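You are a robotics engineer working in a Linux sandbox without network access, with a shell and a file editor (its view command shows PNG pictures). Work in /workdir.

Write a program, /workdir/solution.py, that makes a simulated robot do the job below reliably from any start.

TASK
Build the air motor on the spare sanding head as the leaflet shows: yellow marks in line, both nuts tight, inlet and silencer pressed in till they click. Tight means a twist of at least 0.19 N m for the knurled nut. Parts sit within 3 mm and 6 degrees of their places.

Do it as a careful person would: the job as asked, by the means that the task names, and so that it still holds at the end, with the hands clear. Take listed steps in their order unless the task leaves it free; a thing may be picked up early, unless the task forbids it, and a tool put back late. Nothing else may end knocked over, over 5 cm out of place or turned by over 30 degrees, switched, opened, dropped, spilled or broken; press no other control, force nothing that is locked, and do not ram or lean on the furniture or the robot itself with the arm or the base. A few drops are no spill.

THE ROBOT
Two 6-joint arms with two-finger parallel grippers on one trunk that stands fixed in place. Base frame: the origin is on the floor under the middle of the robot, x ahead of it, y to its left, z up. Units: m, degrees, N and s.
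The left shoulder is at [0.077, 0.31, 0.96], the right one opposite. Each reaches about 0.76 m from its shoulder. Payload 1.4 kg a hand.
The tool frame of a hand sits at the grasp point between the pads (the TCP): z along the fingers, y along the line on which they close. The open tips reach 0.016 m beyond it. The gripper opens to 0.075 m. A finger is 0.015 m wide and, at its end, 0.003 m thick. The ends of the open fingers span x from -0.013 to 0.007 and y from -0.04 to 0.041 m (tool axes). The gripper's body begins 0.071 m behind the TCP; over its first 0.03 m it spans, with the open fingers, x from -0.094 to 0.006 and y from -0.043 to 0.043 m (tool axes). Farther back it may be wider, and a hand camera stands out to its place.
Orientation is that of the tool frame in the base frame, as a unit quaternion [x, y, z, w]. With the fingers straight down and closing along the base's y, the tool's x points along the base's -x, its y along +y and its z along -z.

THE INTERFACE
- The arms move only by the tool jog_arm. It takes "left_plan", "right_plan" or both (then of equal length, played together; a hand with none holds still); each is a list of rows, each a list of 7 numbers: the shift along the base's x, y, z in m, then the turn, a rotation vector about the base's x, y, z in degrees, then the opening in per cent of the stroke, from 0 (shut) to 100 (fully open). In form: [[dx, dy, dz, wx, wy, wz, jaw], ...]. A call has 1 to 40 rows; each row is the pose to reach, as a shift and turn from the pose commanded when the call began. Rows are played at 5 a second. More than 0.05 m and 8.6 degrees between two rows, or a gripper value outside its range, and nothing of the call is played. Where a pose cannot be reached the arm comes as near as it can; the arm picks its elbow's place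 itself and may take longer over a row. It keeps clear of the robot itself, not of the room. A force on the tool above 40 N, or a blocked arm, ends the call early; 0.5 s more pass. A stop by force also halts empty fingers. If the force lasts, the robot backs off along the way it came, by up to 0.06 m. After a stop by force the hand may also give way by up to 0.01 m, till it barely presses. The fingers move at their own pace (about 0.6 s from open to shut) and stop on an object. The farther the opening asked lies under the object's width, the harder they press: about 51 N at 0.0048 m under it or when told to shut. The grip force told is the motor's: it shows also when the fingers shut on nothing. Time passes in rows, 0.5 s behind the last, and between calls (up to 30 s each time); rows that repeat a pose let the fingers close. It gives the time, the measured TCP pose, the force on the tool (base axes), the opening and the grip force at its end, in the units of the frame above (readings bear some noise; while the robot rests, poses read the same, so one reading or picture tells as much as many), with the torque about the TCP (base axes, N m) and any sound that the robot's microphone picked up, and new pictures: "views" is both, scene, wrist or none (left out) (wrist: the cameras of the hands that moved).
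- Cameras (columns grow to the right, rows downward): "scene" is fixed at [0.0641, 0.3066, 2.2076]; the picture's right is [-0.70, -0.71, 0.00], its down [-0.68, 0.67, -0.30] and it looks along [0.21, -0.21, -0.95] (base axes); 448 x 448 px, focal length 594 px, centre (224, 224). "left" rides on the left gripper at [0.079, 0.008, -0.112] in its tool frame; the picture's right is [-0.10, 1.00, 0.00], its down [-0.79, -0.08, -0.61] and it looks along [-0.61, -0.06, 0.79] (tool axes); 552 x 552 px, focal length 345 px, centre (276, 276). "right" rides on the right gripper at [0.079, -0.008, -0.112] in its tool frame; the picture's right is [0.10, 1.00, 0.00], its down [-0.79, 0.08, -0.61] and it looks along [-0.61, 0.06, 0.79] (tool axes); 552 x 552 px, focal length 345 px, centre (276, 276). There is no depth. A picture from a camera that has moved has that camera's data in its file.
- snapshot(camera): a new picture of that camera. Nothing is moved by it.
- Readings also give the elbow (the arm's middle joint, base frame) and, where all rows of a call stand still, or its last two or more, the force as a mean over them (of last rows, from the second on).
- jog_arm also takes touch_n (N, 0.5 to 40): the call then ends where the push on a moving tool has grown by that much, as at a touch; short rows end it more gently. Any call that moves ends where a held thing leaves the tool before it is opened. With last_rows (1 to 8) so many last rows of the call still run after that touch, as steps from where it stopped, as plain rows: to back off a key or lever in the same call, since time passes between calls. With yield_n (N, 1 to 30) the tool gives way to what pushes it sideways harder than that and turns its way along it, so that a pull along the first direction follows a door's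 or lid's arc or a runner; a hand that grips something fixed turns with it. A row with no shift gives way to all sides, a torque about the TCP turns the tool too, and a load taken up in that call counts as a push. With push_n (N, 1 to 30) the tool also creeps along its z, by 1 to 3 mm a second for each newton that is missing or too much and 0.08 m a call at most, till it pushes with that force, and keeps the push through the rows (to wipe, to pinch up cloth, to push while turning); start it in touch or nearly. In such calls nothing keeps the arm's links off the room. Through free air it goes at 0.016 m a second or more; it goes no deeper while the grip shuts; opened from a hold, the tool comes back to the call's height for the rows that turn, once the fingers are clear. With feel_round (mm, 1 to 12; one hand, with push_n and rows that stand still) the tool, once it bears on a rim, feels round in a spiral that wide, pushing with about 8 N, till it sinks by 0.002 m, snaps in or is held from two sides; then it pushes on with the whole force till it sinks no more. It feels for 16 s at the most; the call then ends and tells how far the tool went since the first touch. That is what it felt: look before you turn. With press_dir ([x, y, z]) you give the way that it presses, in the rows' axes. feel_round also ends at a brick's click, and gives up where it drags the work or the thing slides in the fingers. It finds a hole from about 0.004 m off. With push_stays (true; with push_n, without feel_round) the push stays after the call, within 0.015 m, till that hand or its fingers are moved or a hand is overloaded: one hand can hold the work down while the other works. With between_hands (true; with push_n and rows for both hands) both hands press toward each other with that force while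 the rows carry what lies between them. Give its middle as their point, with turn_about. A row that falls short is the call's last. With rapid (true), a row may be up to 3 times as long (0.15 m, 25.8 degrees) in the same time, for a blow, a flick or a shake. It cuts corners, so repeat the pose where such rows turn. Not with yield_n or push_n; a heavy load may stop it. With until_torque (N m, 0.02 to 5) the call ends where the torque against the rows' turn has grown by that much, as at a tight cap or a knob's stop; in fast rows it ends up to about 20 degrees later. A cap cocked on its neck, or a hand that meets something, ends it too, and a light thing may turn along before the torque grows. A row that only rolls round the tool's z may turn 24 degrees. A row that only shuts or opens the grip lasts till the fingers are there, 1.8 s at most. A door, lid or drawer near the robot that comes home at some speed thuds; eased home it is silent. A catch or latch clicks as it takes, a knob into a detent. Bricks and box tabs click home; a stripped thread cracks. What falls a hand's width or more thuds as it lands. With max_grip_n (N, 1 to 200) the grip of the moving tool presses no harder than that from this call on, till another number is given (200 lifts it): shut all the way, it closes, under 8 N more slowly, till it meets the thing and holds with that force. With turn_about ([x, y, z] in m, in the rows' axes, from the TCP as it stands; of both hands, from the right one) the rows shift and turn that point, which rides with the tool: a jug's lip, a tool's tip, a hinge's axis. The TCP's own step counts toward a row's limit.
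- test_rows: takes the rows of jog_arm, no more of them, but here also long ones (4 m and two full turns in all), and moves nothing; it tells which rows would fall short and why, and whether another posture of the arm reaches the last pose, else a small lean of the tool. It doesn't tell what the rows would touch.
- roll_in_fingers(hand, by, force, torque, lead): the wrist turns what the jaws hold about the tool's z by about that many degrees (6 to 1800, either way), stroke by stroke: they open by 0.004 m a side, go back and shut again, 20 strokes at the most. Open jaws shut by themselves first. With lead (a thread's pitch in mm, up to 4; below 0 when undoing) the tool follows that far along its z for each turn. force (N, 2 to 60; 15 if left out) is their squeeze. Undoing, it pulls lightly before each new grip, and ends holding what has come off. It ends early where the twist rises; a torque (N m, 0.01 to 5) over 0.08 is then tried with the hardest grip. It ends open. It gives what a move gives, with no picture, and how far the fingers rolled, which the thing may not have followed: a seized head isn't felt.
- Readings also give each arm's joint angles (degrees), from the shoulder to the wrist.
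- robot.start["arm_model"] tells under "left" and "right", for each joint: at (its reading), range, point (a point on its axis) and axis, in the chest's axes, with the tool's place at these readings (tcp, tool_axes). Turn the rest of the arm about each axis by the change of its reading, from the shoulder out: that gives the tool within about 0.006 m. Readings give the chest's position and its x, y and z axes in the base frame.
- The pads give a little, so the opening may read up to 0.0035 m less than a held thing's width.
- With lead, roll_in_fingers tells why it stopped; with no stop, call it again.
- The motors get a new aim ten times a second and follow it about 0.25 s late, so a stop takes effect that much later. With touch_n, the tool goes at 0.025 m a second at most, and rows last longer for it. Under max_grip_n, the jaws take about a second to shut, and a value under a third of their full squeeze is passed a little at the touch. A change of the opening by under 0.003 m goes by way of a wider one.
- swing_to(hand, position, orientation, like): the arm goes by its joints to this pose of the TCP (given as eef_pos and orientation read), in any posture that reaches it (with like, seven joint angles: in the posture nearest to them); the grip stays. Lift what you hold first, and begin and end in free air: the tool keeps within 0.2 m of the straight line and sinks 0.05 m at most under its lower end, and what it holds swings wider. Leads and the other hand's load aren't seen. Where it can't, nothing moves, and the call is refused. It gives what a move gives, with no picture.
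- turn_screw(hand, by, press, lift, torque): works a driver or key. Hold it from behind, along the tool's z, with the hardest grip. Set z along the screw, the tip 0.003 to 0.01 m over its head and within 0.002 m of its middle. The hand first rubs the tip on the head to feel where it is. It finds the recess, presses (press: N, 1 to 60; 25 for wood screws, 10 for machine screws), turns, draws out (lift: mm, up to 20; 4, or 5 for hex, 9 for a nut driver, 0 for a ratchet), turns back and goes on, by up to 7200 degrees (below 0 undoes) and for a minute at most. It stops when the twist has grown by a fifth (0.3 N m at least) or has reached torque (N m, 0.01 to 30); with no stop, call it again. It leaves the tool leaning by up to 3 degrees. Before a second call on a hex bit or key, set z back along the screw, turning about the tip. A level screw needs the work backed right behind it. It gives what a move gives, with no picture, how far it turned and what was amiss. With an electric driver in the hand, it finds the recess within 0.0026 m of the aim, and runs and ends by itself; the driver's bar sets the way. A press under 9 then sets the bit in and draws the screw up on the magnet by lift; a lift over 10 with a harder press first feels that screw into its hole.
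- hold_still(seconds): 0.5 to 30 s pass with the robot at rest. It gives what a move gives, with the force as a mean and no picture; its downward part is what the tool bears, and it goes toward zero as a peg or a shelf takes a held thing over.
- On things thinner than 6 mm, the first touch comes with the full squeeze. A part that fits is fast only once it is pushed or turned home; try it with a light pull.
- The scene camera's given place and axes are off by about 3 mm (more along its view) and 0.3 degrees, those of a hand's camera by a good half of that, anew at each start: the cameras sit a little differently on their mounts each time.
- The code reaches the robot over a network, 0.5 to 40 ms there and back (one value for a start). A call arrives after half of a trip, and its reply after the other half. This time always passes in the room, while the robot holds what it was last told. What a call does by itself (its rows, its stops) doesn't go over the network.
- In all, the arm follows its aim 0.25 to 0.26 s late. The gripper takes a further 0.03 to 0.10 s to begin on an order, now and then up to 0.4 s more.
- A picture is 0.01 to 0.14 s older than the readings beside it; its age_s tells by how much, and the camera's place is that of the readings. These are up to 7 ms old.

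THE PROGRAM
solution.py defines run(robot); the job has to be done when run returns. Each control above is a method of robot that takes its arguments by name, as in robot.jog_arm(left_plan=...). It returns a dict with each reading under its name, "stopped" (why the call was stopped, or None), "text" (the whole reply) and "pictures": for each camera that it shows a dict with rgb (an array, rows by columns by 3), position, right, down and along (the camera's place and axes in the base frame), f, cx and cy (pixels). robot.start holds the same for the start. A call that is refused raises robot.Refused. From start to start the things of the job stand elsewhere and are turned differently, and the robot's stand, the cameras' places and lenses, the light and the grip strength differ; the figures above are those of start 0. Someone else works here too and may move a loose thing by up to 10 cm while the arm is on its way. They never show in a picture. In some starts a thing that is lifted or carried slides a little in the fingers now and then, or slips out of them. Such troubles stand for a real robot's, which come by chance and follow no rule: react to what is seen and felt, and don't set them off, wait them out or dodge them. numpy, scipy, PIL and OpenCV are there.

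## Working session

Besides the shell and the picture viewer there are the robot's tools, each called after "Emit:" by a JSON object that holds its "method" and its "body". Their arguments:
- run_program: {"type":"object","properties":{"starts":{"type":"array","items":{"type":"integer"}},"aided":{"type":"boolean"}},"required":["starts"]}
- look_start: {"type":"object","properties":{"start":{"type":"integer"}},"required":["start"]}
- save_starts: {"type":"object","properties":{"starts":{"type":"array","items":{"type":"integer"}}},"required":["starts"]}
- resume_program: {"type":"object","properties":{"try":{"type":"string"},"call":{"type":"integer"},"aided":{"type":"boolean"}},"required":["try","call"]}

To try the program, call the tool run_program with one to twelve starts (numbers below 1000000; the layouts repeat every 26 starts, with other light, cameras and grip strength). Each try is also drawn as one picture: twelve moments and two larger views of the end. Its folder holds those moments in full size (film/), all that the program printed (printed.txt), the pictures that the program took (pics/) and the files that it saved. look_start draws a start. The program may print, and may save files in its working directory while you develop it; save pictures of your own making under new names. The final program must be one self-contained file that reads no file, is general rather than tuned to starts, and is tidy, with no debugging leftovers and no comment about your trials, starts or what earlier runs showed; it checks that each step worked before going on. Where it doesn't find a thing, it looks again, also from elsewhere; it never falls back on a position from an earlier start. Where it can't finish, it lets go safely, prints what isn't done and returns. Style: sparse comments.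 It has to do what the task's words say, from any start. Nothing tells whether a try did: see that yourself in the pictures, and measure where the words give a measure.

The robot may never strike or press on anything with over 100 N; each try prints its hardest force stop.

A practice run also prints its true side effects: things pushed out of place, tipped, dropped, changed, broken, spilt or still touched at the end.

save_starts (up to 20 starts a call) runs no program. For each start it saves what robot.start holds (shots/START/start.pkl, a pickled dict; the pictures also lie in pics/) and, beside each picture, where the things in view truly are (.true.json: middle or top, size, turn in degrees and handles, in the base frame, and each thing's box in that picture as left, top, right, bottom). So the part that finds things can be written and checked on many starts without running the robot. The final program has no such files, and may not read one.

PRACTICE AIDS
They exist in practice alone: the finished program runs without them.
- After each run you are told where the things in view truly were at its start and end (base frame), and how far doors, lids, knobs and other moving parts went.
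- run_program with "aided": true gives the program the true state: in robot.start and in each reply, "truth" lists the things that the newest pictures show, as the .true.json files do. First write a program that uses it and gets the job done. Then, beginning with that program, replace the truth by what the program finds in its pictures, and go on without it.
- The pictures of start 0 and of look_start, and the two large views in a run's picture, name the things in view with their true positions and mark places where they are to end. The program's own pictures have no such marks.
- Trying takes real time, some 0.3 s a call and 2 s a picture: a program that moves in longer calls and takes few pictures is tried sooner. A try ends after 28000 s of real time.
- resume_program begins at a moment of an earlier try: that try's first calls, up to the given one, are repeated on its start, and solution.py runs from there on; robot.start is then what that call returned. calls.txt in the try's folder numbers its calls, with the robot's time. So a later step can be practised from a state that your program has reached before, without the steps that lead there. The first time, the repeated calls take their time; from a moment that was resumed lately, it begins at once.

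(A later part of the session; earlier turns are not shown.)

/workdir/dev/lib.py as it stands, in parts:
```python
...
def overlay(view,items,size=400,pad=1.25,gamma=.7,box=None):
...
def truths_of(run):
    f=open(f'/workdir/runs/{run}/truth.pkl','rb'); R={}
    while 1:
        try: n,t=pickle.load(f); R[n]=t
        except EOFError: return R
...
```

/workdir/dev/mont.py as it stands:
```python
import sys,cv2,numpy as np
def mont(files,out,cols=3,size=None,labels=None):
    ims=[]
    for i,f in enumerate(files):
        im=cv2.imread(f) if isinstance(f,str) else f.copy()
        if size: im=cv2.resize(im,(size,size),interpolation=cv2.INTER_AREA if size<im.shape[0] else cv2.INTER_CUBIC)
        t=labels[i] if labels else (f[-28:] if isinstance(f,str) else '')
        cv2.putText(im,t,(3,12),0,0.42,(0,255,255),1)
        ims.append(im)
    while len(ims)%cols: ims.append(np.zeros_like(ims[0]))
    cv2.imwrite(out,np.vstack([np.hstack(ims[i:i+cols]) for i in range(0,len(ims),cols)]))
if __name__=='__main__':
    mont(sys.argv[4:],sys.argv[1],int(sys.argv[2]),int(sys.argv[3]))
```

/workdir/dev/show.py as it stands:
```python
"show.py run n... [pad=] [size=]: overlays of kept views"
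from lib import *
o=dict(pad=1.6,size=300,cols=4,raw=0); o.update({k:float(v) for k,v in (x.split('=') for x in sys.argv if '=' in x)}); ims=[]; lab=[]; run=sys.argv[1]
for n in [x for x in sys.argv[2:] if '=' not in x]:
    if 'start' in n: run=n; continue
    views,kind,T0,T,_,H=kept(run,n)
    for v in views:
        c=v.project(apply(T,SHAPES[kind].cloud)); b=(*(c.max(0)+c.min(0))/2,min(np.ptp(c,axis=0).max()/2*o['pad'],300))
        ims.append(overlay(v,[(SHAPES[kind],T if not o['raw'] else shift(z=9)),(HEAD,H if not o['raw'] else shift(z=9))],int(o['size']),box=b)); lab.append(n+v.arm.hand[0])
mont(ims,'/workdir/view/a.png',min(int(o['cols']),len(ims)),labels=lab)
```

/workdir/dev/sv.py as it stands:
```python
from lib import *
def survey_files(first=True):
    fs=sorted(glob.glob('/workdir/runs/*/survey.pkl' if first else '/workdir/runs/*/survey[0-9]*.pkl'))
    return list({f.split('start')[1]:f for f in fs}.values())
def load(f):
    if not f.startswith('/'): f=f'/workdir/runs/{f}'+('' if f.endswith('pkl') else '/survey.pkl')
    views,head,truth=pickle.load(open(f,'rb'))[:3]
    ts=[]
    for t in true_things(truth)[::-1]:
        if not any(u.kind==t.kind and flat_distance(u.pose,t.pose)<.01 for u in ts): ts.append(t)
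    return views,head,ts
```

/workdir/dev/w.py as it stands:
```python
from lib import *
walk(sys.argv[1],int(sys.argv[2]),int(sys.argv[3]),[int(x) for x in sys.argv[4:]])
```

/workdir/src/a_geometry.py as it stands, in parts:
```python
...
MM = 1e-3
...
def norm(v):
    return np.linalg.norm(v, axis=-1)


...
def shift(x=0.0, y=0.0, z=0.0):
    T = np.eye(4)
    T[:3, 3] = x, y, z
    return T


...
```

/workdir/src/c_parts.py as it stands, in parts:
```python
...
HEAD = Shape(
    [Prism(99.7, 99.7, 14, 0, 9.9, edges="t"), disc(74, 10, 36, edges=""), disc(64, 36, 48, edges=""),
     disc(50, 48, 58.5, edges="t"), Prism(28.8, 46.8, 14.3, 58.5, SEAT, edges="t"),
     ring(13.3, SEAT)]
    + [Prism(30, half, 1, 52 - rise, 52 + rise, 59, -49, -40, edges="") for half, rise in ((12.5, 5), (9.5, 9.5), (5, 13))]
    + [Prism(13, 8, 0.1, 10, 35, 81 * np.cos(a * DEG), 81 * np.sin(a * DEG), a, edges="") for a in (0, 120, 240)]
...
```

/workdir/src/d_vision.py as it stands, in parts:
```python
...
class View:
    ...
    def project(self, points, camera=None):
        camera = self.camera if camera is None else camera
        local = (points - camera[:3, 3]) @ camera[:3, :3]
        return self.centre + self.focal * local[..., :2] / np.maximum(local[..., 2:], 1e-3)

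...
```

View /workdir/view/a.png

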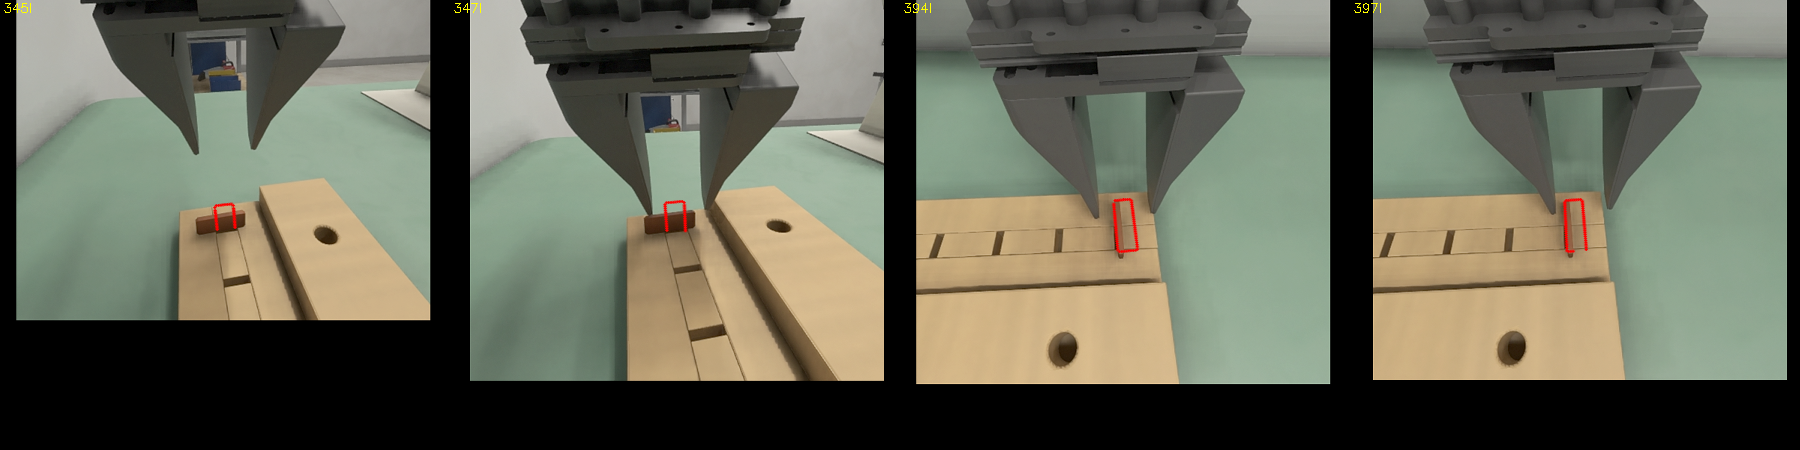

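```bash
cd /workdir/dev; cat mv.py; python3 - <<'E'
import pickle
f=open('/workdir/runs/039_start124/truth.pkl','rb')
L=[]
try:
    while True: L.append(pickle.load(f))
except EOFError: pass
if len(L)==1: L=L[0]
last=None
for call,th in L:
    v=[t for t in th if 'vane' in t['name'] and t.get('middle',t.get('top'))[0]>0.58]
    if v and str(v)!=last:
        s=str([{k:t[k] for k in t if k!='box'} for t in v])
        if s!=last: print(call,s[:330])
        last=s
E
./lg 039_start124 60 345 0 | cut -c1-150; cat ../src/gg_find.py
```

```text
"mv.py run kind [from]: true moves of things of a kind"
from lib import *
R=truths_of(sys.argv[1]); seen=[]; c=0
for n in R:
    for t in R[n]:
        if t[0]==sys.argv[2] and all(norm(np.array(t[1])-s)>.0035 for s in seen):
            seen.append(np.array(t[1]))
            if n>=int(sys.argv[3]) and c<int((sys.argv+[9])[4]): print(n,t[1:],end='; '); c+=1
print()
68 STOCK missing [] []
68 STEP 0 0 82.9
68 FETCH bearing [.292 -.1 .74] left 1.51 pitch 45
89 STEP 1 43 None
89 FETCH shaft [.567 .247 .746] left 1.8 pitch 40
112 STEP 2 80 None
112 FETCH plate [.286 -.401 .74] right 1.34 pitch -20
139 STEP 3 125 None
139 FETCH rotor [.329 .1 .74] right 1.75 pitch 15
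189 STEP 4 238 None
189 FETCH cylinder [.466 .11 .74] right 1.4 pitch 40
215 STEP 5 292 None
215 FETCH vane [.487 .29 .749] left 1.76 pitch 40
242 STEP 6 348 None
242 FETCH vane [.459 .287 .746] left .47 pitch 40
272 STEP 7 415 None
272 FETCH vane [.525 .292 .746] left 1.03 pitch 45
316 STEP 8 530 None
316 FETCH vane [.555 .294 .746] left .72 pitch 55
343 STEP 9 595 None
343 DETOUR vane [.587 .297 .747] [.43 .14] 0 left 1.56
# ---------------------------------------------------------------- finding the things on the table

TABLE_CHROMA, CELL = -0.2 - 0.13j, 2.5 * MM
# Hue (degrees), saturation and lightness over the table's: the range of each.
MATERIALS = {
    "green": ((-175, -120), (0.16, 0.4), (-1, 0.4)), "wood": ((-68, -45), (0.25, 0.7), (-0.8, 1)),
    "gold": ((-97, -69), (0.25, 9), (-1, 1)), "blue": ((85, 150), (0.15, 9), (-9, 1)),
    "red": ((-28, 20), (0.15, 9), (-9, 1)), "brown": ((-60, -20), (0.3, 9), (-9, -0.45)),
    "black": ((-999, 999), (-1, 0.18), (-9, -0.35)), "white": ((-999, 999), (-1, 0.16), (-0.1, 1)),
    "metal": ((-999, 999), (-1, 0.16), (-0.9, 1)), "dim": ((-999, 999), (-1, 0.33), (-1, -0.14)),
}
# How many there are of each, its material, the height (mm) at which it is looked for, and how telling its colour is.
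STOCK = {
    "leaflet": (1, "metal", 0, 0.6), "block": (1, "wood", 17, 0.4), "board": (1, "wood", 7, 0.4),
    "plate": (2, "gold", 9, 0.4), "cover": (1, "blue", 15, 0.4), "cylinder": (1, "metal", 29, 0.3),
    "rotor": (1, "black", 28, 0.3), "bearing": (2, "red", 7, 2), "nut": (2, "black", 16, 0.35),
    "silencer": (1, "white", 45, 0.35), "shaft": (1, "metal", 66, 0.2), "vane": (5, "brown", 27, 0.5),
    "inlet": (1, "metal", 39, 0.3), "washer": (2, "metal", 1, 0.2),
}
SLOTS = {
    ("block", "vane"): [shift(x * MM, 22 * MM, 6 * MM) @ rot_z(90 * DEG) for x in range(-64, 65, 32)],
    ("block", "shaft"): [shift(40 * MM, -27.5 * MM, 6 * MM)],
    ("board", "washer"): [shift(-68 * MM, y * MM, 16 * MM) for y in (22, -22)],
}
# Where a part bears its yellow mark or its lettering.
MARKS = {"cylinder": box((-26.5, -24), (-4, 0, 4), (30,)), "cover": box((-18, -15, 15, 18), (16, 19, 22), (16,))}
# Round, bright spots that are no washers.
LOOKALIKES = {"head": SCREWS, "cover": box((-16, 16), (0,), (26.5,)), "bearing": box((0,), (0,), (8,))}
GUESSES = {"rotor": (0, 18, 36, 54), **dict.fromkeys(("block", "board", "cylinder"), (0, 180))}
TOPPLES, REVERSIBLE = TIPPY + ("rotor", "nut"), ("shaft", "vane", "rotor")


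def chroma(logs):
    return logs[..., 0] - logs[..., 1] + 1j * (logs[..., 2] - logs[..., 1])


def likeness(logs, material):
    colour, result = chroma(logs), 1.0
    for value, (low, high), soft in zip((np.angle(colour) / DEG, np.abs(colour), logs[..., 1]), MATERIALS[material], (8, 0.08, 0.3)):
        result = result * np.clip(np.minimum(value - low, high - value) / soft + 0.5, 0, 1)
    return result


def balanced(views):
    """Those of one camera's views that show the green table top, which serves as their white balance."""
    samples = [2 * np.log(view.tones[view.clear][::7]) for view in views]
    colours = chroma(np.vstack(samples))
    greenest = colours[np.argsort((colours / TABLE_CHROMA).real)[-len(colours) // 3:]]
    for view, logs in zip(views, samples):
        green = np.abs(chroma(logs) - np.median(greenest.real) - 1j * np.median(greenest.imag)) < 0.09
        if green.mean() > 0.05:
            view.balance = np.median(logs[green], axis=0) - [TABLE_CHROMA.real, 0, TABLE_CHROMA.imag]
            view.open = view.clear.copy()
            yield view


def lying(shape, angle=90):
    T = rot_x(angle * DEG) @ shift(z=-shape.height / 2)
    return shift(z=-apply(T, shape.cloud)[:, 2].min()) @ T


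class Chart:
    """The table from above, put together from many views."""

    def __init__(self, views):
        self.views, self.things = [], []
        self.grid = np.stack(np.meshgrid(np.arange(0.1, 0.95, CELL), np.arange(-0.75, 0.75, CELL), TABLE_Z, indexing="ij"), -1)[:, :, 0]
        for _, group in itertools.groupby(views, lambda view: view.arm):
            self.views += balanced(list(group))
        green = cv2.morphologyEx(np.uint8(self.layer("green", 0)[0] > 0.5), cv2.MORPH_OPEN, np.ones((7, 7)))
        if not green.any():
            raise Failure("the table was not found")
        self.table = cv2.fillConvexPoly(0 * green, cv2.convexHull(cv2.findNonZero(green)), 1) > 0

    def average(self, points, measure):
        """A measure of the colour at the points, near views counting more, and how well each point is seen."""
        total, weights = np.zeros(len(points)), np.full(len(points), 0.1)
        for view in self.views:
            columns, rows = np.clip(view.project(points) + 0.5, 0, 2 * view.centre).astype(int).T
            seen = view.open[rows, columns]
            weight = (0.4 / norm(points[seen] - view.camera[:3, 3])) ** 3
            total[seen] += weight * measure(2 * np.log(view.tones[rows[seen], columns[seen]]) - view.balance)
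            weights[seen] += weight
        return total / weights, 1 - 0.1 / weights

    def layer(self, material, height):
        """How much each cell looks like the material and how much unlike it, at a height over what stands there."""
        like, seen = self.average(self.grid.reshape(-1, 3) + height * UP, lambda logs: likeness(logs, material))
        return np.float32([like, seen - like]).reshape(2, *self.grid.shape[:2])

    def add(self, thing, tallest=0.033):
        """Enters a thing: it masks what lies behind it or, up to that height, becomes ground that others may lie on."""
        self.things.append(thing)
        for prism in thing.shape.solids:
            corners = apply(thing.pose, np.vstack([prism.outline(8 * MM)[0] + z * UP for z in (prism.z0, prism.z1)]))
            top = corners[:, 2].max()
            if top > TABLE_Z + tallest and thing.kind not in TIPPY:
                for view in self.views:
                    view.open &= ~view.covered([corners], 4)
            elif tilt_of(thing.pose) < 0.1 and thing.kind not in TIPPY + ("washer",) and prism not in STUDS.prisms:
                over = prism.flat_gap(apply(prism.into @ inv(thing.pose), self.grid)) < 0
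                self.grid[over, 2] = np.maximum(self.grid[over, 2], top)

    def candidates(self, points, material, height):
        """Level poses at which a patch of the material has the outline of the points above that height."""
        def footprint(yaw, depth):
            chosen = apply(rot_z(yaw), points[points[:, 2] < height + depth])
            hull = cv2.convexHull(np.round(16 * (chosen[:, 1::-1] / CELL + half)).astype(np.int32))
            return cv2.fillConvexPoly(np.zeros((2 * half + 1,) * 2, np.uint8), hull, 1, shift=4)

        (like, unlike), points = self.layer(material, height), points[points[:, 2] >= height]
        reach = norm(points[:, :2]).max()
        half = int(reach / CELL) + 6
        best, best_yaw = np.zeros_like(like), np.zeros_like(like)
        for yaw in np.arange(-90, 90, 400 / half) * DEG if reach > 0.55 * np.ptp(points[:, :2], axis=0).min() else [0.0]:
            inside = footprint(yaw, 0.1)
            around = (np.abs(cv2.distanceTransform(1 - inside, cv2.DIST_L2, 3) - 3) < 1.6) & (footprint(yaw, 1) == 0)
            stray, clean = (cv2.filter2D(layer, -1, around / around.sum()) for layer in (like, unlike))
            response = cv2.filter2D(like * self.table, -1, inside / inside.sum()) * (1.1 * clean / (stray + clean + 0.15)) ** 2
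            best_yaw[response > best], best = yaw, np.maximum(best, response)
        peaks = np.argwhere((best == cv2.dilate(best, np.ones((half, half)))) & (best > 0.05))
        peaks = sorted(map(tuple, peaks), key=lambda cell: -best[cell])
        return [(best[cell], shift(*self.grid[cell]) @ rot_z(float(best_yaw[cell]))) for cell in peaks]

    def witnesses(self, thing, count=5):
        """The views that show a thing best, each knowing what may hide it."""
        def merit(view):
            columns, rows = np.clip(view.project(thing.cloud[::5]), 0, 2 * view.centre).astype(int).T
            return view.open[rows, columns].mean() / norm(thing.middle - view.camera[:3, 3]) ** 2

        views = sorted((view for view in self.views if merit(view) > 0), key=merit)[-count:]
        for view in views:
            view.screens = screens(view, thing, self.things)
        return views

    def examine(self, thing, reach):
        """Fits a thing within reach of its pose. Returns how well the pictures bear it out."""
        T, shape = thing.pose, thing.shape
        views, angular = self.witnesses(thing), thing.kind not in ROUND or toppled(T) % 180 > 0
        ticks = np.linspace(-reach, reach, 11)
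        moves = np.array(list(itertools.product(ticks, ticks, [0], ticks[1::2] / max(shape.reach, 0.025) if angular else [0])))
        scores = edge_scores(views, shape, T, moves)
        x, y, _, yaw = moves[scores.argmax()]
        thing.pose = Fit(views, shape, T, spread(reach / MM, 0, 0, 8 * angular), (3, 2), nudged(T, np.array([x, y, 0, 0, 0, yaw]))).pose
        fits = [Fit([view], shape, thing.pose, spread(2, 1, 0, 0), (2, 1.5), search([view], shape, thing.pose, 3.1 * MM, MM)[0])
                for view in views]
        thing.why = scores.max(), sum(fit.support * fit.count for fit in fits) / (15 + sum(fit.count for fit in fits)), sum(fit.count for fit in fits)  #D
        return sum(fit.support * fit.count for fit in fits) / (15 + sum(fit.count for fit in fits))

    def orient(self, thing):
        warmth = [self.average(apply(thing.pose @ rot_z(a), MARKS[thing.kind]), lambda logs: logs[:, 0] - logs[:, 2])[0].mean() for a in (0, np.pi)]
        thing.mark = abs(warmth[0] - warmth[1])  #D
        thing.pose = thing.pose @ rot_z(np.pi * np.argmax(warmth))

    def find(self, kind, count):
        """Adds the likeliest things of a kind. Returns whether there are so many."""
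        self.all = []  #D
        for merit, thing in sorted(self.possible(kind, count), key=lambda find: -find[0]) if count else ():
            self.all.append((merit, thing)); thing.merit = merit  #D
            if merit > 0.66 and count and not self.taken(thing):
                if kind in MARKS:
                    self.orient(thing)
                if kind in REVERSIBLE and thing.pose[:2, 2] @ (thing.pose[:2, 3] - [0, np.copysign(0.2, thing.pose[1, 3])]) < -MM:
                    thing.pose = thing.pose @ shift(z=thing.shape.height) @ rot_y(np.pi)
                self.add(thing)
                count -= 1
        return not count

    def taken(self, thing):
        for other in self.things if thing.kind == "washer" else ():
            if other.kind in LOOKALIKES and norm((apply(other.pose, LOOKALIKES[other.kind]) - thing.middle)[:, :2]).min() < 9 * MM:
                return True
        return any(overlap(thing, other) for other in self.things if norm(thing.middle - other.middle) < other.shape.reach + 0.1)

    def possible(self, kind, count):
        """Things of a kind that may be there, each with its merit."""
        shape, (_, material, height, weight) = SHAPES[kind], STOCK[kind]
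        for holder in self.things:
            for slot in SLOTS.get((holder.kind, kind), ()):
                thing = Thing(kind, holder.pose @ slot)
                if not self.taken(thing):
                    merit = self.examine(thing, 1.5 * MM)
                    thing.why += (-1,)  #D
                    count -= int(merit > 0.45)
                    yield merit + 0.25, thing
        stances = [(LEAFLET_LEAN if kind == "leaflet" else np.eye(4), height * MM, GUESSES.get(kind, (0,)))]
        materials = [material] + ["dim"] * (kind in ("inlet", "shaft"))
        if kind in TOPPLES:
            stances.append((lying(shape), 0.8 * lying(shape)[2, 3], (0, 180)))
        if kind == "nut":
            stances += [(lying(shape, NUT_LEAN), 0.012, range(0, 360, 36)), (lying(shape, 180), 0.012, (0,))]
        for (stance, level, yaws), material in itertools.product(stances * (count > 0), materials):
            found = self.candidates(apply(stance, shape.cloud), material, level)
            free = ((response, place) for response, place in found if not self.taken(Thing(kind, place @ stance)))
            for (response, place), yaw in itertools.product(itertools.islice(free, count + (3 if shape.reach > 0.01 else 6)), yaws):
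                thing = Thing(kind, place @ rot_z(yaw * DEG) @ stance)
                merit = self.examine(thing, 6 * MM + 0.05 * shape.reach + shape.height * (toppled(stance) % 180) / 900)
                thing.why += (response,)  #D
                yield merit + min(weight * response, 0.35), thing


def overlap(a, b):
    """Whether one of two things lies for a good part inside the other, which is no holder of it."""
    skin = MM * (4 if a.kind == b.kind == "vane" else -0.5 if a.kind != b.kind and (b.built or b.kind == "head") else 0.5)
    shares = [(u.shape.distance(apply(inv(u.pose), v.cloud[::3])) < skin).mean() for u, v in ((a, b), (b, a))]
    return max(shares) > 0.3 and (b.kind, a.kind) not in SLOTSTraceback (most recent call last):
  File "<stdin>", line 10, in <module>
TypeError: tuple indices must be integers or slices, not str
```

```bash
cd /workdir/dev; python3 - <<'E'
from lib import *
R=truths_of('039_start124'); last=None
for n in R:
    v=[t for t in R[n] if t[0]=='vane' and t[1][0]>.575 and t[1][1]>.2]
    b=[t for t in R[n] if 'block' in t[0]]
    if v and str(v)!=last: print(n,v,b); last=str(v)
E
./lg 039_start124 316 330 2 | cut -c1-150; python3 w.py 039_start124 316 328
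```

```text
1 [('vane', [0.588, 0.297, 0.761], [0.746, 0.776], -85.0)] []
324 [('vane', [0.582, 0.294, 0.763], [0.757, 0.769], 104.0)] []
325 [('vane', [0.582, 0.304, 0.761], [0.756, 0.767], 0.0)] []
346 [('vane', [0.582, 0.304, 0.761], [0.756, 0.767], -1.0)] [('block', [0.519, 0.275, 0.754], [0.74, 0.768], -87.0)]
392 [('vane', [0.583, 0.304, 0.761], [0.756, 0.767], -1.0)] [('block', [0.52, 0.275, 0.754], [0.74, 0.768], -87.0)]
398 [('vane', [0.583, 0.304, 0.761], [0.756, 0.767], -105.0)] [('block', [0.52, 0.275, 0.754], [0.74, 0.768], -87.0)]
399 [('vane', [0.583, 0.304, 0.761], [0.756, 0.767], 41.0)] [('block', [0.52, 0.275, 0.754], [0.74, 0.768], -87.0)]
400 [('vane', [0.583, 0.304, 0.761], [0.756, 0.767], -96.0)] [('block', [0.52, 0.275, 0.754], [0.74, 0.768], -87.0)]
401 [('vane', [0.583, 0.304, 0.761], [0.756, 0.767], 33.0)] [('block', [0.52, 0.275, 0.754], [0.74, 0.768], -87.0)]
402 [('vane', [0.583, 0.304, 0.761], [0.756, 0.767], -85.0)] [('block', [0.52, 0.275, 0.754], [0.74, 0.768], -87.0)]
403 [('vane', [0.583, 0.304, 0.761], [0.756, 0.767], -98.0)] [('block', [0.52, 0.275, 0.754], [0.74, 0.768], -87.0)]
404 [('vane', [0.583, 0.304, 0.761], [0.756, 0.767], -1.0)] [('block', [0.52, 0.275, 0.754], [0.74, 0.768], -87.0)]
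405 [('vane', [0.583, 0.304, 0.761], [0.756, 0.767], -116.0)] [('block', [0.52, 0.275, 0.754], [0.74, 0.768], -87.0)]
407 [('vane', [0.587, 0.303, 0.761], [0.756, 0.767], 129.0)] [('block', [0.52, 0.275, 0.754], [0.74, 0.768], -87.0)]
408 [('vane', [0.587, 0.303, 0.761], [0.756, 0.767], 139.0)] [('block', [0.52, 0.275, 0.754], [0.74, 0.768], -87.0)]
409 [('vane', [0.591, 0.302, 0.761], [0.756, 0.767], -119.0)] [('block', [0.524, 0.276, 0.754], [0.74, 0.768], -88.0)]
410 [('vane', [0.592, 0.302, 0.761], [0.756, 0.767], -119.0)] [('block', [0.524, 0.276, 0.754], [0.74, 0.768], -88.0)]
411 [('vane', [0.59, 0.302, 0.761], [0.756, 0.767], 1.0)] [('block', [0.524, 0.276, 0.754], [0.74, 0.768], -88.0)]
496 [('vane', [0.59, 0.302, 0.761], [0.756, 0.767], -151.0)] [('block', [0.524, 0.276, 0.754], [0.74, 0.768], -88.0)]
497 [('vane', [0.59, 0.302, 0.761], [0.756, 0.767], -150.0)] [('block', [0.524, 0.276, 0.754], [0.74, 0.768], -88.0)]
498 [('vane', [0.59, 0.302, 0.761], [0.756, 0.767], -151.0)] [('block', [0.524, 0.276, 0.754], [0.74, 0.768], -88.0)]
499 [('vane', [0.59, 0.302, 0.761], [0.756, 0.767], 1.0)] [('block', [0.524, 0.276, 0.754], [0.74, 0.768], -88.0)]
504 [('vane', [0.593, 0.302, 0.762], [0.756, 0.767], 88.0)] [('block', [0.524, 0.276, 0.754], [0.74, 0.768], -88.0)]
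505 [('vane', [0.593, 0.302, 0.762], [0.756, 0.767], 94.0)] [('block', [0.524, 0.276, 0.754], [0.74, 0.768], -88.0)]
506 [('vane', [0.593, 0.302, 0.761], [0.756, 0.767], -83.0)] [('block', [0.524, 0.276, 0.754], [0.74, 0.768], -88.0)]
559 [('vane', [0.593, 0.302, 0.761], [0.756, 0.767], -144.0)] [('block', [0.524, 0.276, 0.754], [0.74, 0.768], -88.0)]
560 [('vane', [0.596, 0.303, 0.762], [0.756, 0.768], 88.0)] [('block', [0.524, 0.276, 0.754], [0.74, 0.768], -88.0)]
561 [('vane', [0.601, 0.303, 0.761], [0.756, 0.767], -141.0)] [('block', [0.529, 0.276, 0.754], [0.74, 0.768], -89.0)]
562 [('vane', [0.601, 0.303, 0.761], [0.756, 0.767], -84.0)] [('block', [0.529, 0.276, 0.754], [0.74, 0.768], -89.0)]
316 mate [.2 .3 0 -.1 0 1.6] .66 315
316 rotor -6 [1. .04 1. 1. .02] [.01 .05 .04 .02 .02]
316 STEP 8 530 None
316 FETCH vane [.555 .294 .746] left .72 pitch 55
318 relocate vane [.3 .1 0 1.2 0 0] .9 39
319 land [.07 .24 -.34 .33 .2 .1] [.6 1.1 -1.2] q3 123
320 relocate vane [.4 -.5 0 0 .3 .1] .8 30
320 pick miss [-.9 -1.5 2.1] [0 -.1 -.2]
321 land [.18 .22 -.7 .79 .12 .13] [1.2 1.1 .3] q3 122
322 relocate vane [.5 0 0 -.1 .3 .1] .87 30
322 pick miss [-.8 -1.5 -.2] [-.1 0 -.1]
323 width 9.7 22.7 30.4
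327 land [-.17 .36 -.03 -.42 .22 .04] [-.1 -1.4 -1.8] q3 99
329 held [-.6 -.6 -2. .5 .3 -.8] .91 77
329 mate [-.2 .4 -.1 .1 -.1 -1.5] .74 360
329 engage [1.8 2.5 -9. .8 -.5 -1.5] .5
330 land [-.21 .04 .1 -.24 .19 .08] [-1. -.2 .8] q3 100
317 l follow 18 [116.6 393.5  64.8] [  0  32 123 -29  -4  -1] [ 1.5 -1.  -1. ] 28.6 
319 l follow 8 [120.7 397.   31.5] [  0  39 123 -35  -3  -2] [-1.1  0.3 -0.1] 28.6 
321 l follow 8 [121.  396.6  33.9] [ -1  38 122 -34  -3  -2] [ 0.6  0.5 -0.1] 28.6 
323 l grip 2 [121.1 396.5  34.1] [ -1  38 122 -34  -3  -2] [ 0.2 -0.4  0.8] 9.7 
324 l follow 7 [120.7 397.6  73.2] [  0  31 121 -26  -3  -1] [ 0.3 -0.5 -2.9] 9.7 
325 r follow 8 [  34.7 -107.7  134.1] [  3  45  66  76  33 100] [-0.7  0.4 -0.9] 74.6 
326 l follow 25 [  9.9  12.2 192. ] [-51  28  93   8  21  17] [ 0.3 -0.6 -0.2] 9.7 
327 l follow 9 [  8.8  11.4 144.8] [-51  32  99  -2  22  17] [-1.4  1.1 -0.9] 9.7 
```

```bash
cd /workdir/dev; python3 - <<'E'
from lib import *
R=truths_of('039_start124'); last=None
for n in R:
    if 268<n<328:
        v=[(t[1]) for t in R[n] if t[0]=='vane' and t[1][1]>.2]
        b=[t[1] for t in R[n] if 'block' in t[0]]
        if v and str(v)!=last: print(n,v,b); last=str(v)
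E
python3 show.py 039_start124 318 320 322 pad=5 size=450 cols=4
```

```text
274 [[0.524, 0.292, 0.761], [0.556, 0.295, 0.761], [0.588, 0.297, 0.761]] []
280 [[0.524, 0.293, 0.761], [0.556, 0.295, 0.761], [0.588, 0.297, 0.761]] []
281 [[0.524, 0.292, 0.8], [0.556, 0.295, 0.761], [0.588, 0.297, 0.761]] []
282 [[0.524, 0.292, 0.801], [0.556, 0.295, 0.761], [0.588, 0.297, 0.761]] []
283 [[0.556, 0.295, 0.761], [0.588, 0.297, 0.761]] []
323 [[0.556, 0.296, 0.761], [0.588, 0.297, 0.761]] []
324 [[0.556, 0.296, 0.801], [0.582, 0.294, 0.763]] []
325 [[0.556, 0.296, 0.801], [0.582, 0.304, 0.761]] []
326 [[0.582, 0.304, 0.761]] []
```

View /workdir/view/a.png

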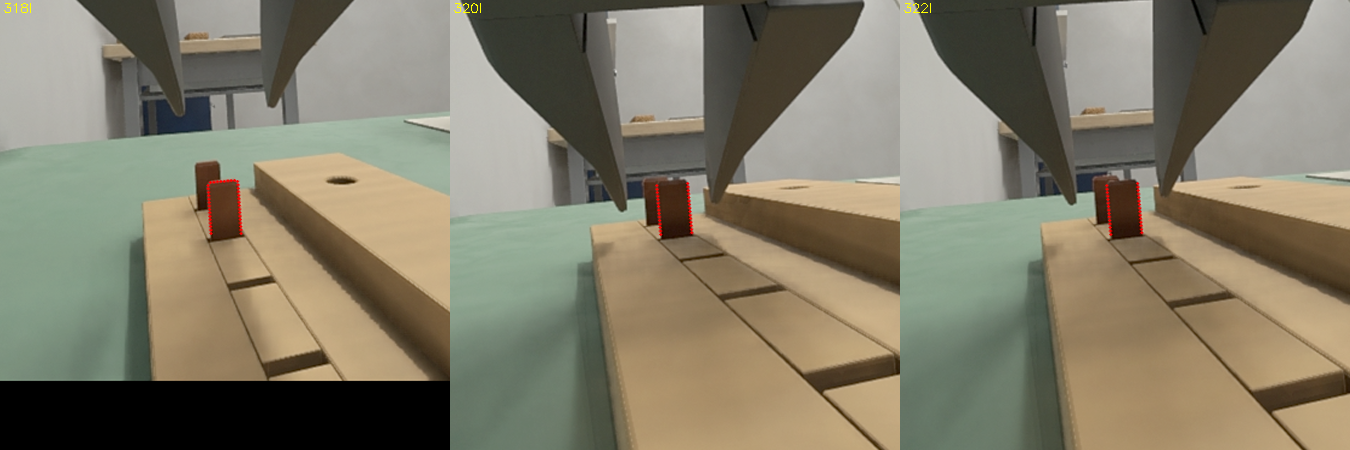

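```bash
cd /workdir/runs; for d in 03[0-9]_start*; do s=$(grep -h "TROUBLE.*slipped" $d/log.txt 2>/dev/null | awk '{printf "%s:%s ", $2,$5}'); [ -n "$s" ] && echo $d $s; done; ls -d 03[0-9]_start* | wc -l; cd ../dev; cat refind.py; grep -n "def toppled" -A8 ../src/*.py; grep -n "NUT_LEAN" ../src/*.py; cat lib.py | head -70
```

```text
032_start60 304:vane
032_start63 412:plate 623:nut
035_start48 759:washer
035_start53 189:cylinder 428:plate 481:plate
035_start56 588:washer 695:washer
035_start66 648:washer
035_start77 538:washer 596:washer
037_start86 371:plate 481:cover
037_start98 399:plate 718:nut
039_start123 331:vane
039_start126 259:cylinder 308:cylinder
72
from sv import *
for f in sys.argv[2:]:
    views,head,truth,things=pickle.load(open('/workdir/runs/'+f+'.pkl','rb'))
    kind=sys.argv[1]; order=list(STOCK)
    C=Chart(views)
    for t in things:
        if t.built or t.kind=='head' or order.index(t.kind)<order.index(kind): C.add(t)
    t0=time.time(); C.find(kind,STOCK[kind][0]-sum(t.kind==kind for t in C.things))
    print(f,round(time.time()-t0),[(round(m,2),t.middle.round(3).tolist(),toppled(t.pose),round(yaw_of(t.pose)/DEG),t in C.things) for i,(m,t) in enumerate(C.all) if i<2 or t in C.things])
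../src/a_geometry.py:108:def toppled(T):
../src/a_geometry.py-109-    """By how many degrees a part at rest has fallen over: not at all, onto a nut's rim, flat, or onto its head."""
../src/a_geometry.py-110-    return min((0, NUT_LEAN, 90, 180), key=lambda angle: abs(angle * DEG - tilt_of(T)))
../src/a_geometry.py-111-
../src/a_geometry.py-112-
../src/a_geometry.py-113-def flat_distance(A, B):
../src/a_geometry.py-114-    return norm(A[:2, 3] - B[:2, 3])
../src/a_geometry.py-115-
../src/a_geometry.py-116-
../src/a_geometry.py:16:NUT_LEAN = 50.6
../src/a_geometry.py:110:    return min((0, NUT_LEAN, 90, 180), key=lambda angle: abs(angle * DEG - tilt_of(T)))
../src/gg_find.py:191:            stances += [(lying(shape, NUT_LEAN), 0.012, range(0, 360, 36)), (lying(shape, 180), 0.012, (0,))]
import os
os.environ['OPENBLAS_NUM_THREADS']='1'
import sys,glob,pickle,time,json
sys.path.insert(0,'/workdir/dev')
from mont import mont
if os.path.exists('/workdir/view/a.png') and not os.environ.get('BG'): os.remove('/workdir/view/a.png')
for _f in sorted(glob.glob('/workdir/src/*.py')): exec(compile(open(_f).read(),_f,'exec'))
np.set_printoptions(suppress=True,linewidth=200)
def campose(p): return pose(p['position'],Rotation.from_matrix(np.c_[p['right'],p['down'],p['along']]).as_matrix())
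def overlay(view,items,size=400,pad=1.25,gamma=.7,box=None):
    px=[view.edges(s,T)[1] for s,T in items]; a=px[0] if len(px[0]) else view.project(items[0][1][None,:3,3])
    c=(a.max(0)+a.min(0))/2; r=max((a.max(0)-a.min(0)).max()/2*pad,14)
    if box is not None: c,r=np.array(box[:2],float),box[2]
    k=size/(2*r); M=np.array([[-k,0,size/2+k*c[0]],[0,-k,size/2+k*c[1]]])
    im=cv2.warpAffine((255*(view.rgb[...,::-1]/255.)**gamma).astype('u1'),M,(size,size),flags=cv2.INTER_CUBIC)
    for a,col in zip(px,[(0,0,255),(0,255,255),(255,0,255),(255,255,0)]*9):
        for u in a: cv2.circle(im,tuple(np.round((M@np.r_[u,1])*16).astype(int)),14,col,-1,cv2.LINE_AA,4)
    return im
def tune(make,par,obs,freedom,free=None,iters=5,marks=None):
    "fit shape parameters; obs: list of [views,T]"
    par=dict(par); keys=free or list(par)
    for it in range(iters):
        sh=make(**par); A=np.eye(len(keys))*2; b=np.zeros(len(keys)); reach=max(1.5,4-it)
        alt=[make(**{**par,k:par[k]+1e-5}) for k in keys]; sup=[]
        for n,o in enumerate(obs):
            f=Fit(o[0],sh,o[1],freedom,start=o[2] if len(o)>2 else None,reaches=(reach,reach),marks=marks[n] if marks else None); o[2:]=[f.pose]; T=f.pose; sup.append(f.support)
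            rows=[]
            for v in o[0]:
                local,px,nr=v.edges(sh,T)
                if len(local)<5: continue
                e,w=v.find_edges(px,nr,reach); w=w/(1+(e/(reach/3))**2)
                PJ=np.einsum('ni,nij->nj',nr,pixel_jacobian(v,apply(T,local),T[:3,3])); cols=[]
                for s2 in alt:
                    l2=s2.edges(apply(inv(T),v.camera[:3,3]))[0]
                    from scipy.spatial import cKDTree
                    d,i=cKDTree(l2).query(local); dl=(l2[i]-local)*(d<1e-6)[:,None]/1e-5
                    cols.append((PJ[:,:3]*(dl@T[:3,:3].T)).sum(1))
                rows.append(np.column_stack([PJ@freedom*(0 if marks else 1),*cols,e,w]))
            if not rows: continue
            R=np.vstack(rows); J=R[:,:-2]; H=J.T@(R[:,-1:]*J); g=J.T@(R[:,-1]*R[:,-2]); S=H[6:,:6]@np.linalg.inv(H[:6,:6]+np.eye(6))
            A+=H[6:,6:]-S@H[:6,6:]; b+=g[6:]
        d=np.clip(np.linalg.solve(A,b)*1.3,-2,2)
        for k,x in zip(keys,d): par[k]=round(par[k]+x,3)+1.1e-4
    print({k:round(float(v),2) for k,v in par.items()},'support',np.round(np.percentile(sup,[0,50]),2))
    return par
class FakeRobot:
    def __init__(s,reply): s.start=reply
    def snapshot(s,camera): return {'pictures':{camera:s.pic}}
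def logview(a,e):
    a.note(e['reply']); a.command,a.sag=e['command'],e['sag']; a.robot.pic=e['p']; v=a.view(); v.tag=e['tag']; return v
U=np.r_[[MM]*3,[DEG]*3]
def surveys(): return {int(d.split('start')[1]):d for d in sorted(glob.glob('/workdir/runs/01[0-3]_start*')) if os.path.exists(d+'/log.pkl')}
def loadlog(d): return [e for e in pickle.load(open(d+'/log.pkl','rb')) if e['h']!='scene']
NAMES={'ball bearing':'bearing','motor shaft':'shaft','end plate':'plate','rotor':'rotor','motor cylinder':'cylinder','vane':'vane','motor cover':'cover','washer':'washer','knurled nut':'nut','air inlet':'inlet','silencer':'silencer','vane block':'block','parts board':'board'}
def truths(log):
    out={}
    for e in log:
        for t in e.get('truth') or []:
            if t['name'] in NAMES: out[(t['name'],*t['centre'])]=(NAMES[t['name']],shift(*t['centre'][:2],t['foot_top_z'][0])@rot_z((t['yaw']+90)*DEG))
    return list(out.values())
exec(compile(open('/workdir/dev/harness.py').read(),'harness','exec'))
def kept(run,n): return pickle.load(open(f'/workdir/runs/{run}/k{n}.pkl','rb'))

def traces(run):
    f=open(f'/workdir/runs/{run}/trace.pkl','rb'); R=[]
    while 1:
        try: R.append(pickle.load(f))
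        except EOFError: return R
def scatter(pts,size=(420,330),xs=1,ys=.5):
    "pts: x,y,colour,marker"
```

```bash
cd /workdir/dev; cat sv.py | head -20; cat > crop.py <<'E'
"crop.py run/surveyN x y z [radius mm]: the survey's views of a place"
from sv import *
views,head,truth,things=pickle.load(open('/workdir/runs/'+sys.argv[1]+'.pkl','rb'))
p=np.array([float(x) for x in sys.argv[2:5]]); r=float((sys.argv+[70])[5])*MM; ims=[]
for v in views:
    c=v.project(p[None])[0]
    if (c>10).all() and (c<540).all(): ims.append(overlay(v,[(HEAD,shift(z=9))],300,box=(*c,v.focal*r/norm(p-v.camera[:3,3]))))
mont(ims[:10],'/workdir/view/a.png',min(5,len(ims)))
E
python3 crop.py 039_start126/survey428 .585 .158 .769; python3 mv.py 039_start126 cylinder 250 12; python3 w.py 039_start126 254 308 | sed -n '1,4p;$p' ; sed -n 1,60p ../src/b_shapes.py
```

```text
from lib import *
def survey_files(first=True):
    fs=sorted(glob.glob('/workdir/runs/*/survey.pkl' if first else '/workdir/runs/*/survey[0-9]*.pkl'))
    return list({f.split('start')[1]:f for f in fs}.values())
def load(f):
    if not f.startswith('/'): f=f'/workdir/runs/{f}'+('' if f.endswith('pkl') else '/survey.pkl')
    views,head,truth=pickle.load(open(f,'rb'))[:3]
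    ts=[]
    for t in true_things(truth)[::-1]:
        if not any(u.kind==t.kind and flat_distance(u.pose,t.pose)<.01 for u in ts): ts.append(t)
    return views,head,ts
255 ([0.681, 0.364, 0.791], [0.776, 0.806], 31.0); 256 ([0.573, 0.219, 0.789], [0.773, 0.805], -2.0); 257 ([0.572, 0.22, 0.755], [0.74, 0.77], 0.0); 304 ([0.571, 0.219, 0.793], [0.778, 0.808], 0.0); 306 ([0.585, 0.158, 0.769], [0.74, 0.798], -26.0); 
254 l grip 2 [134.  362.6  13.6] [ 2 65 62 18 19 24] [-2.   0.  -0.8] 57.9 
255 l follow 7 [132.5 361.9  50.9] [ 2 61 61 23 19 24] [-0.1  0.  -5.6] 57.9 
256 l follow 16 [ 23.  221.5  47.3] [-10  37 106  -1   6   8] [-0.7  0.  -2.2] 57.9 
257 l follow 9 [ 51.6 217.6  34.8] [-10  42 106 -13   6   9] [-0.2  1.2 -0.4] 10.0 stopped in row 9 (left hand): 
306 l follow 27 [ 53.1 218.4 248.6] [-10  21  88  22   6   8] [ 2.6 -1.2  1.2] 9.8 stopped in row 10 (left hand):
# ---------------------------------------------------------------- shapes

class Prism:
    """An upright prism over a rounded rectangle. Sizes are given in millimetres.

    edges names what a camera can follow: the top rim (t), the bottom rim (b), the sides (s).
    """

    def __init__(self, half_x, half_y, radius, z0, z1, x=0, y=0, yaw=0, edges="tbs", solid=True):
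        self.core = np.array([half_x - radius, half_y - radius]) * MM
        self.radius, self.z0, self.z1 = radius * MM, z0 * MM, z1 * MM
        self.frame = shift(x * MM, y * MM) @ rot_z(yaw * DEG)
        self.into = inv(self.frame)
        self.edges, self.solid = edges, solid

    def flat_gap(self, local):
        d = np.abs(local[..., :2]) - self.core
        return norm(np.maximum(d, 0)) + np.minimum(d.max(-1), 0) - self.radius

    def distance(self, points):
        local = apply(self.into, points)
        flat = self.flat_gap(local)
        high = np.maximum(self.z0 - local[:, 2], local[:, 2] - self.z1)
        return np.hypot(np.maximum(flat, 0), np.maximum(high, 0)) + np.minimum(np.maximum(flat, high), 0)

    def hides(self, eye, points, grow):
        start = apply(self.into, points)
        ray = apply(self.into, eye) - start
        rise = np.where(np.abs(ray[:, 2]) < 1e-9, 1e-9, ray[:, 2])
        ends = (np.array([[self.z0 - grow], [self.z1 + grow]]) - start[:, 2]) / rise
        near, far = np.maximum(ends.min(0), 0), np.minimum(ends.max(0), 1)
        speed = np.maximum(norm(ray[:, :2]), 1e-9)
        closest = -(start[:, :2] * ray[:, :2]).sum(1) / speed ** 2
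        spread = np.linspace(-1, 1, 11)[:, None] * norm(self.core) / speed if self.core.any() else np.zeros((1, 1))
        steps = np.clip(closest + spread, near, far)
        return (near < far) & (self.flat_gap(start + steps[..., None] * ray).min(0) < grow)

    def outline(self, spacing):
        """Points round the prism with their outward normals."""
        points, normals = [], []
        for k, corner in enumerate(self.core * [[1, 1], [-1, 1], [-1, -1], [1, -1]]):
            count = max(int(self.radius * np.pi / 2 / spacing), 4 if self.radius > 1.5 * MM else 0)
            for a in (k + (np.arange(count) + 0.5) / max(count, 1)) * np.pi / 2:
                normals.append([np.cos(a), np.sin(a), 0])
                points.append(np.r_[corner, 0] + self.radius * np.array(normals[-1]))
            a, length = (k + 1) * np.pi / 2, 2 * self.core[k % 2]
            normal, count = np.array([np.cos(a), np.sin(a), 0]), int(length / spacing)
            for t in (np.arange(count) + 0.5) / max(count, 1) * length:
                normals.append(normal)
                points.append(np.r_[corner, 0] + self.radius * normal + t * np.cross(UP, normal))
        return apply(self.frame, points), np.array(normals) @ self.frame[:3, :3].T

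    def contour(self, eye, spacing):
        """Points on the two upright lines that bound the prism as seen from the eye."""
        eye = apply(self.into, eye)[:2]
        corners = self.core * [[1, 1], [-1, 1], [-1, -1], [1, -1]]
        rays = corners - eye
        if self.flat_gap(eye) < 2 * MM:
            return np.zeros((0, 3))
        bearing = np.arctan2(rays[:, 1], rays[:, 0])
```

View /workdir/view/a.png

```text
The path /workdir/view/a.png does not exist. Please provide a valid path.
```

```bash
cd /workdir/dev; python3 crop.py 039_start126/survey428 .585 .158 .769; sed -n 60,160p ../src/b_shapes.py | grep -v "^$" | head -70
```

```text
        bearing = np.arctan2(rays[:, 1], rays[:, 0])
        spread = np.arcsin(self.radius / norm(rays))
        count = max(2, int((self.z1 - self.z0) / spacing))
        heights = self.z0 + (np.arange(count) + 0.8) / (count + 0.6) * (self.z1 - self.z0)
        points = []
        for way in (1, -1):
            k = np.argmax(way * wrap(bearing - bearing[0]) + spread)
            a = bearing[k] + way * (spread[k] + np.pi / 2)
            points += [[*(corners[k] + self.radius * np.array([np.cos(a), np.sin(a)])), z] for z in heights]
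        return apply(self.frame, points)
def disc(radius, z0, z1, x=0, y=0, edges="tbs"):
    return Prism(radius, radius, radius, z0, z1, x, y, edges=edges)
def ring(radius, z, x=0, y=0, face="t"):
    return Prism(radius, radius, radius, z, z, x, y, edges=face, solid=False)
class Shape:
    """A rigid thing made of prisms; lines are further edges, each (from, to, normal of its face).
    With a tint, a direction in colour space, only the outline counts, where that tint falls off outward.
    """
    def __init__(self, prisms, spacing=2.0, lines=(), tint=None):
        self.prisms, self.spacing, self.tint = prisms, spacing * MM, tint
        self.solids = [p for p in prisms if p.solid]
        rows = [np.zeros((0, 12))]
        for p in prisms:
            for name, z, cap in (("t", p.z1, UP), ("b", p.z0, -UP)):
                if name in p.edges:
                    points, normals = p.outline(self.spacing)
                    caps = np.tile(cap, (len(points), 1))
                    rows.append(np.hstack([points + z * UP, np.cross(UP, normals), caps, normals if p.solid else caps]))
        for a, b, normal in lines:
            a, b = np.array(a) * MM, np.array(b) * MM
            count = max(2, int(norm(b - a) / self.spacing))
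            rows.append([np.r_[a + (b - a) * (i + 0.5) / count, unit(b - a), normal, normal] for i in range(count)])
        self.rims = np.vstack(rows)
        self.centre = self.rims[:, :3].mean(0) if len(self.rims) else np.zeros(3)
        self.height = max((p.z1 for p in self.solids), default=0)
        self.reach = max((norm(p.frame[:2, 3]) + norm(p.core) + p.radius for p in self.solids), default=0)
    def distance(self, points):
        return np.min([p.distance(points) for p in self.solids], axis=0)
    def hides(self, eye, points, grow):
        hidden = np.zeros(len(points), bool)
        for p in self.solids:
            hidden |= p.hides(eye, points, grow)
        return hidden
    def edges(self, eye):
        """Points and tangents of the edges that can be seen from the eye, in the shape's frame."""
        towards = unit(eye - self.rims[:, :3])
        cap, side = (towards * self.rims[:, 6:9]).sum(1), (towards * self.rims[:, 9:]).sum(1)
        facing = np.maximum(cap, side) > 0.08
        if self.tint is not None and self.solids:
            facing &= cap * side < 0
        sides = np.vstack([np.zeros((0, 3))] + [p.contour(eye, self.spacing) for p in self.prisms if "s" in p.edges])
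        points = np.vstack([self.rims[facing, :3], sides])
        tangents = np.vstack([self.rims[facing, 3:6], np.tile(UP, (len(sides), 1))])
        seen = ~self.hides(eye, points, -0.15 * MM)
        return points[seen], tangents[seen]
    def cloud(self):
        """Points all over the surface."""
        spacing, parts = min(1.6 * self.spacing, self.spacing + 2 * MM), []
        for p in self.solids:
            points = p.outline(spacing)[0]
            parts += [points + z * UP for z in np.linspace(p.z0, p.z1, 2 + int((p.z1 - p.z0) / spacing))]
            grid = np.array(list(itertools.product(*(np.arange(-h, h, spacing) for h in p.core + p.radius), [p.z1])))
            parts.append(apply(p.frame, grid[p.flat_gap(grid) < -0.3 * spacing]))
        points = np.vstack(parts)
        return points[self.distance(points + 0.1 * MM * UP) > -0.05 * MM]
class Hulls:
    """A body made of convex pieces, each given by its corners."""
    def __init__(self, pieces):
        self.pieces, self.corners = pieces, np.vstack(pieces)
```

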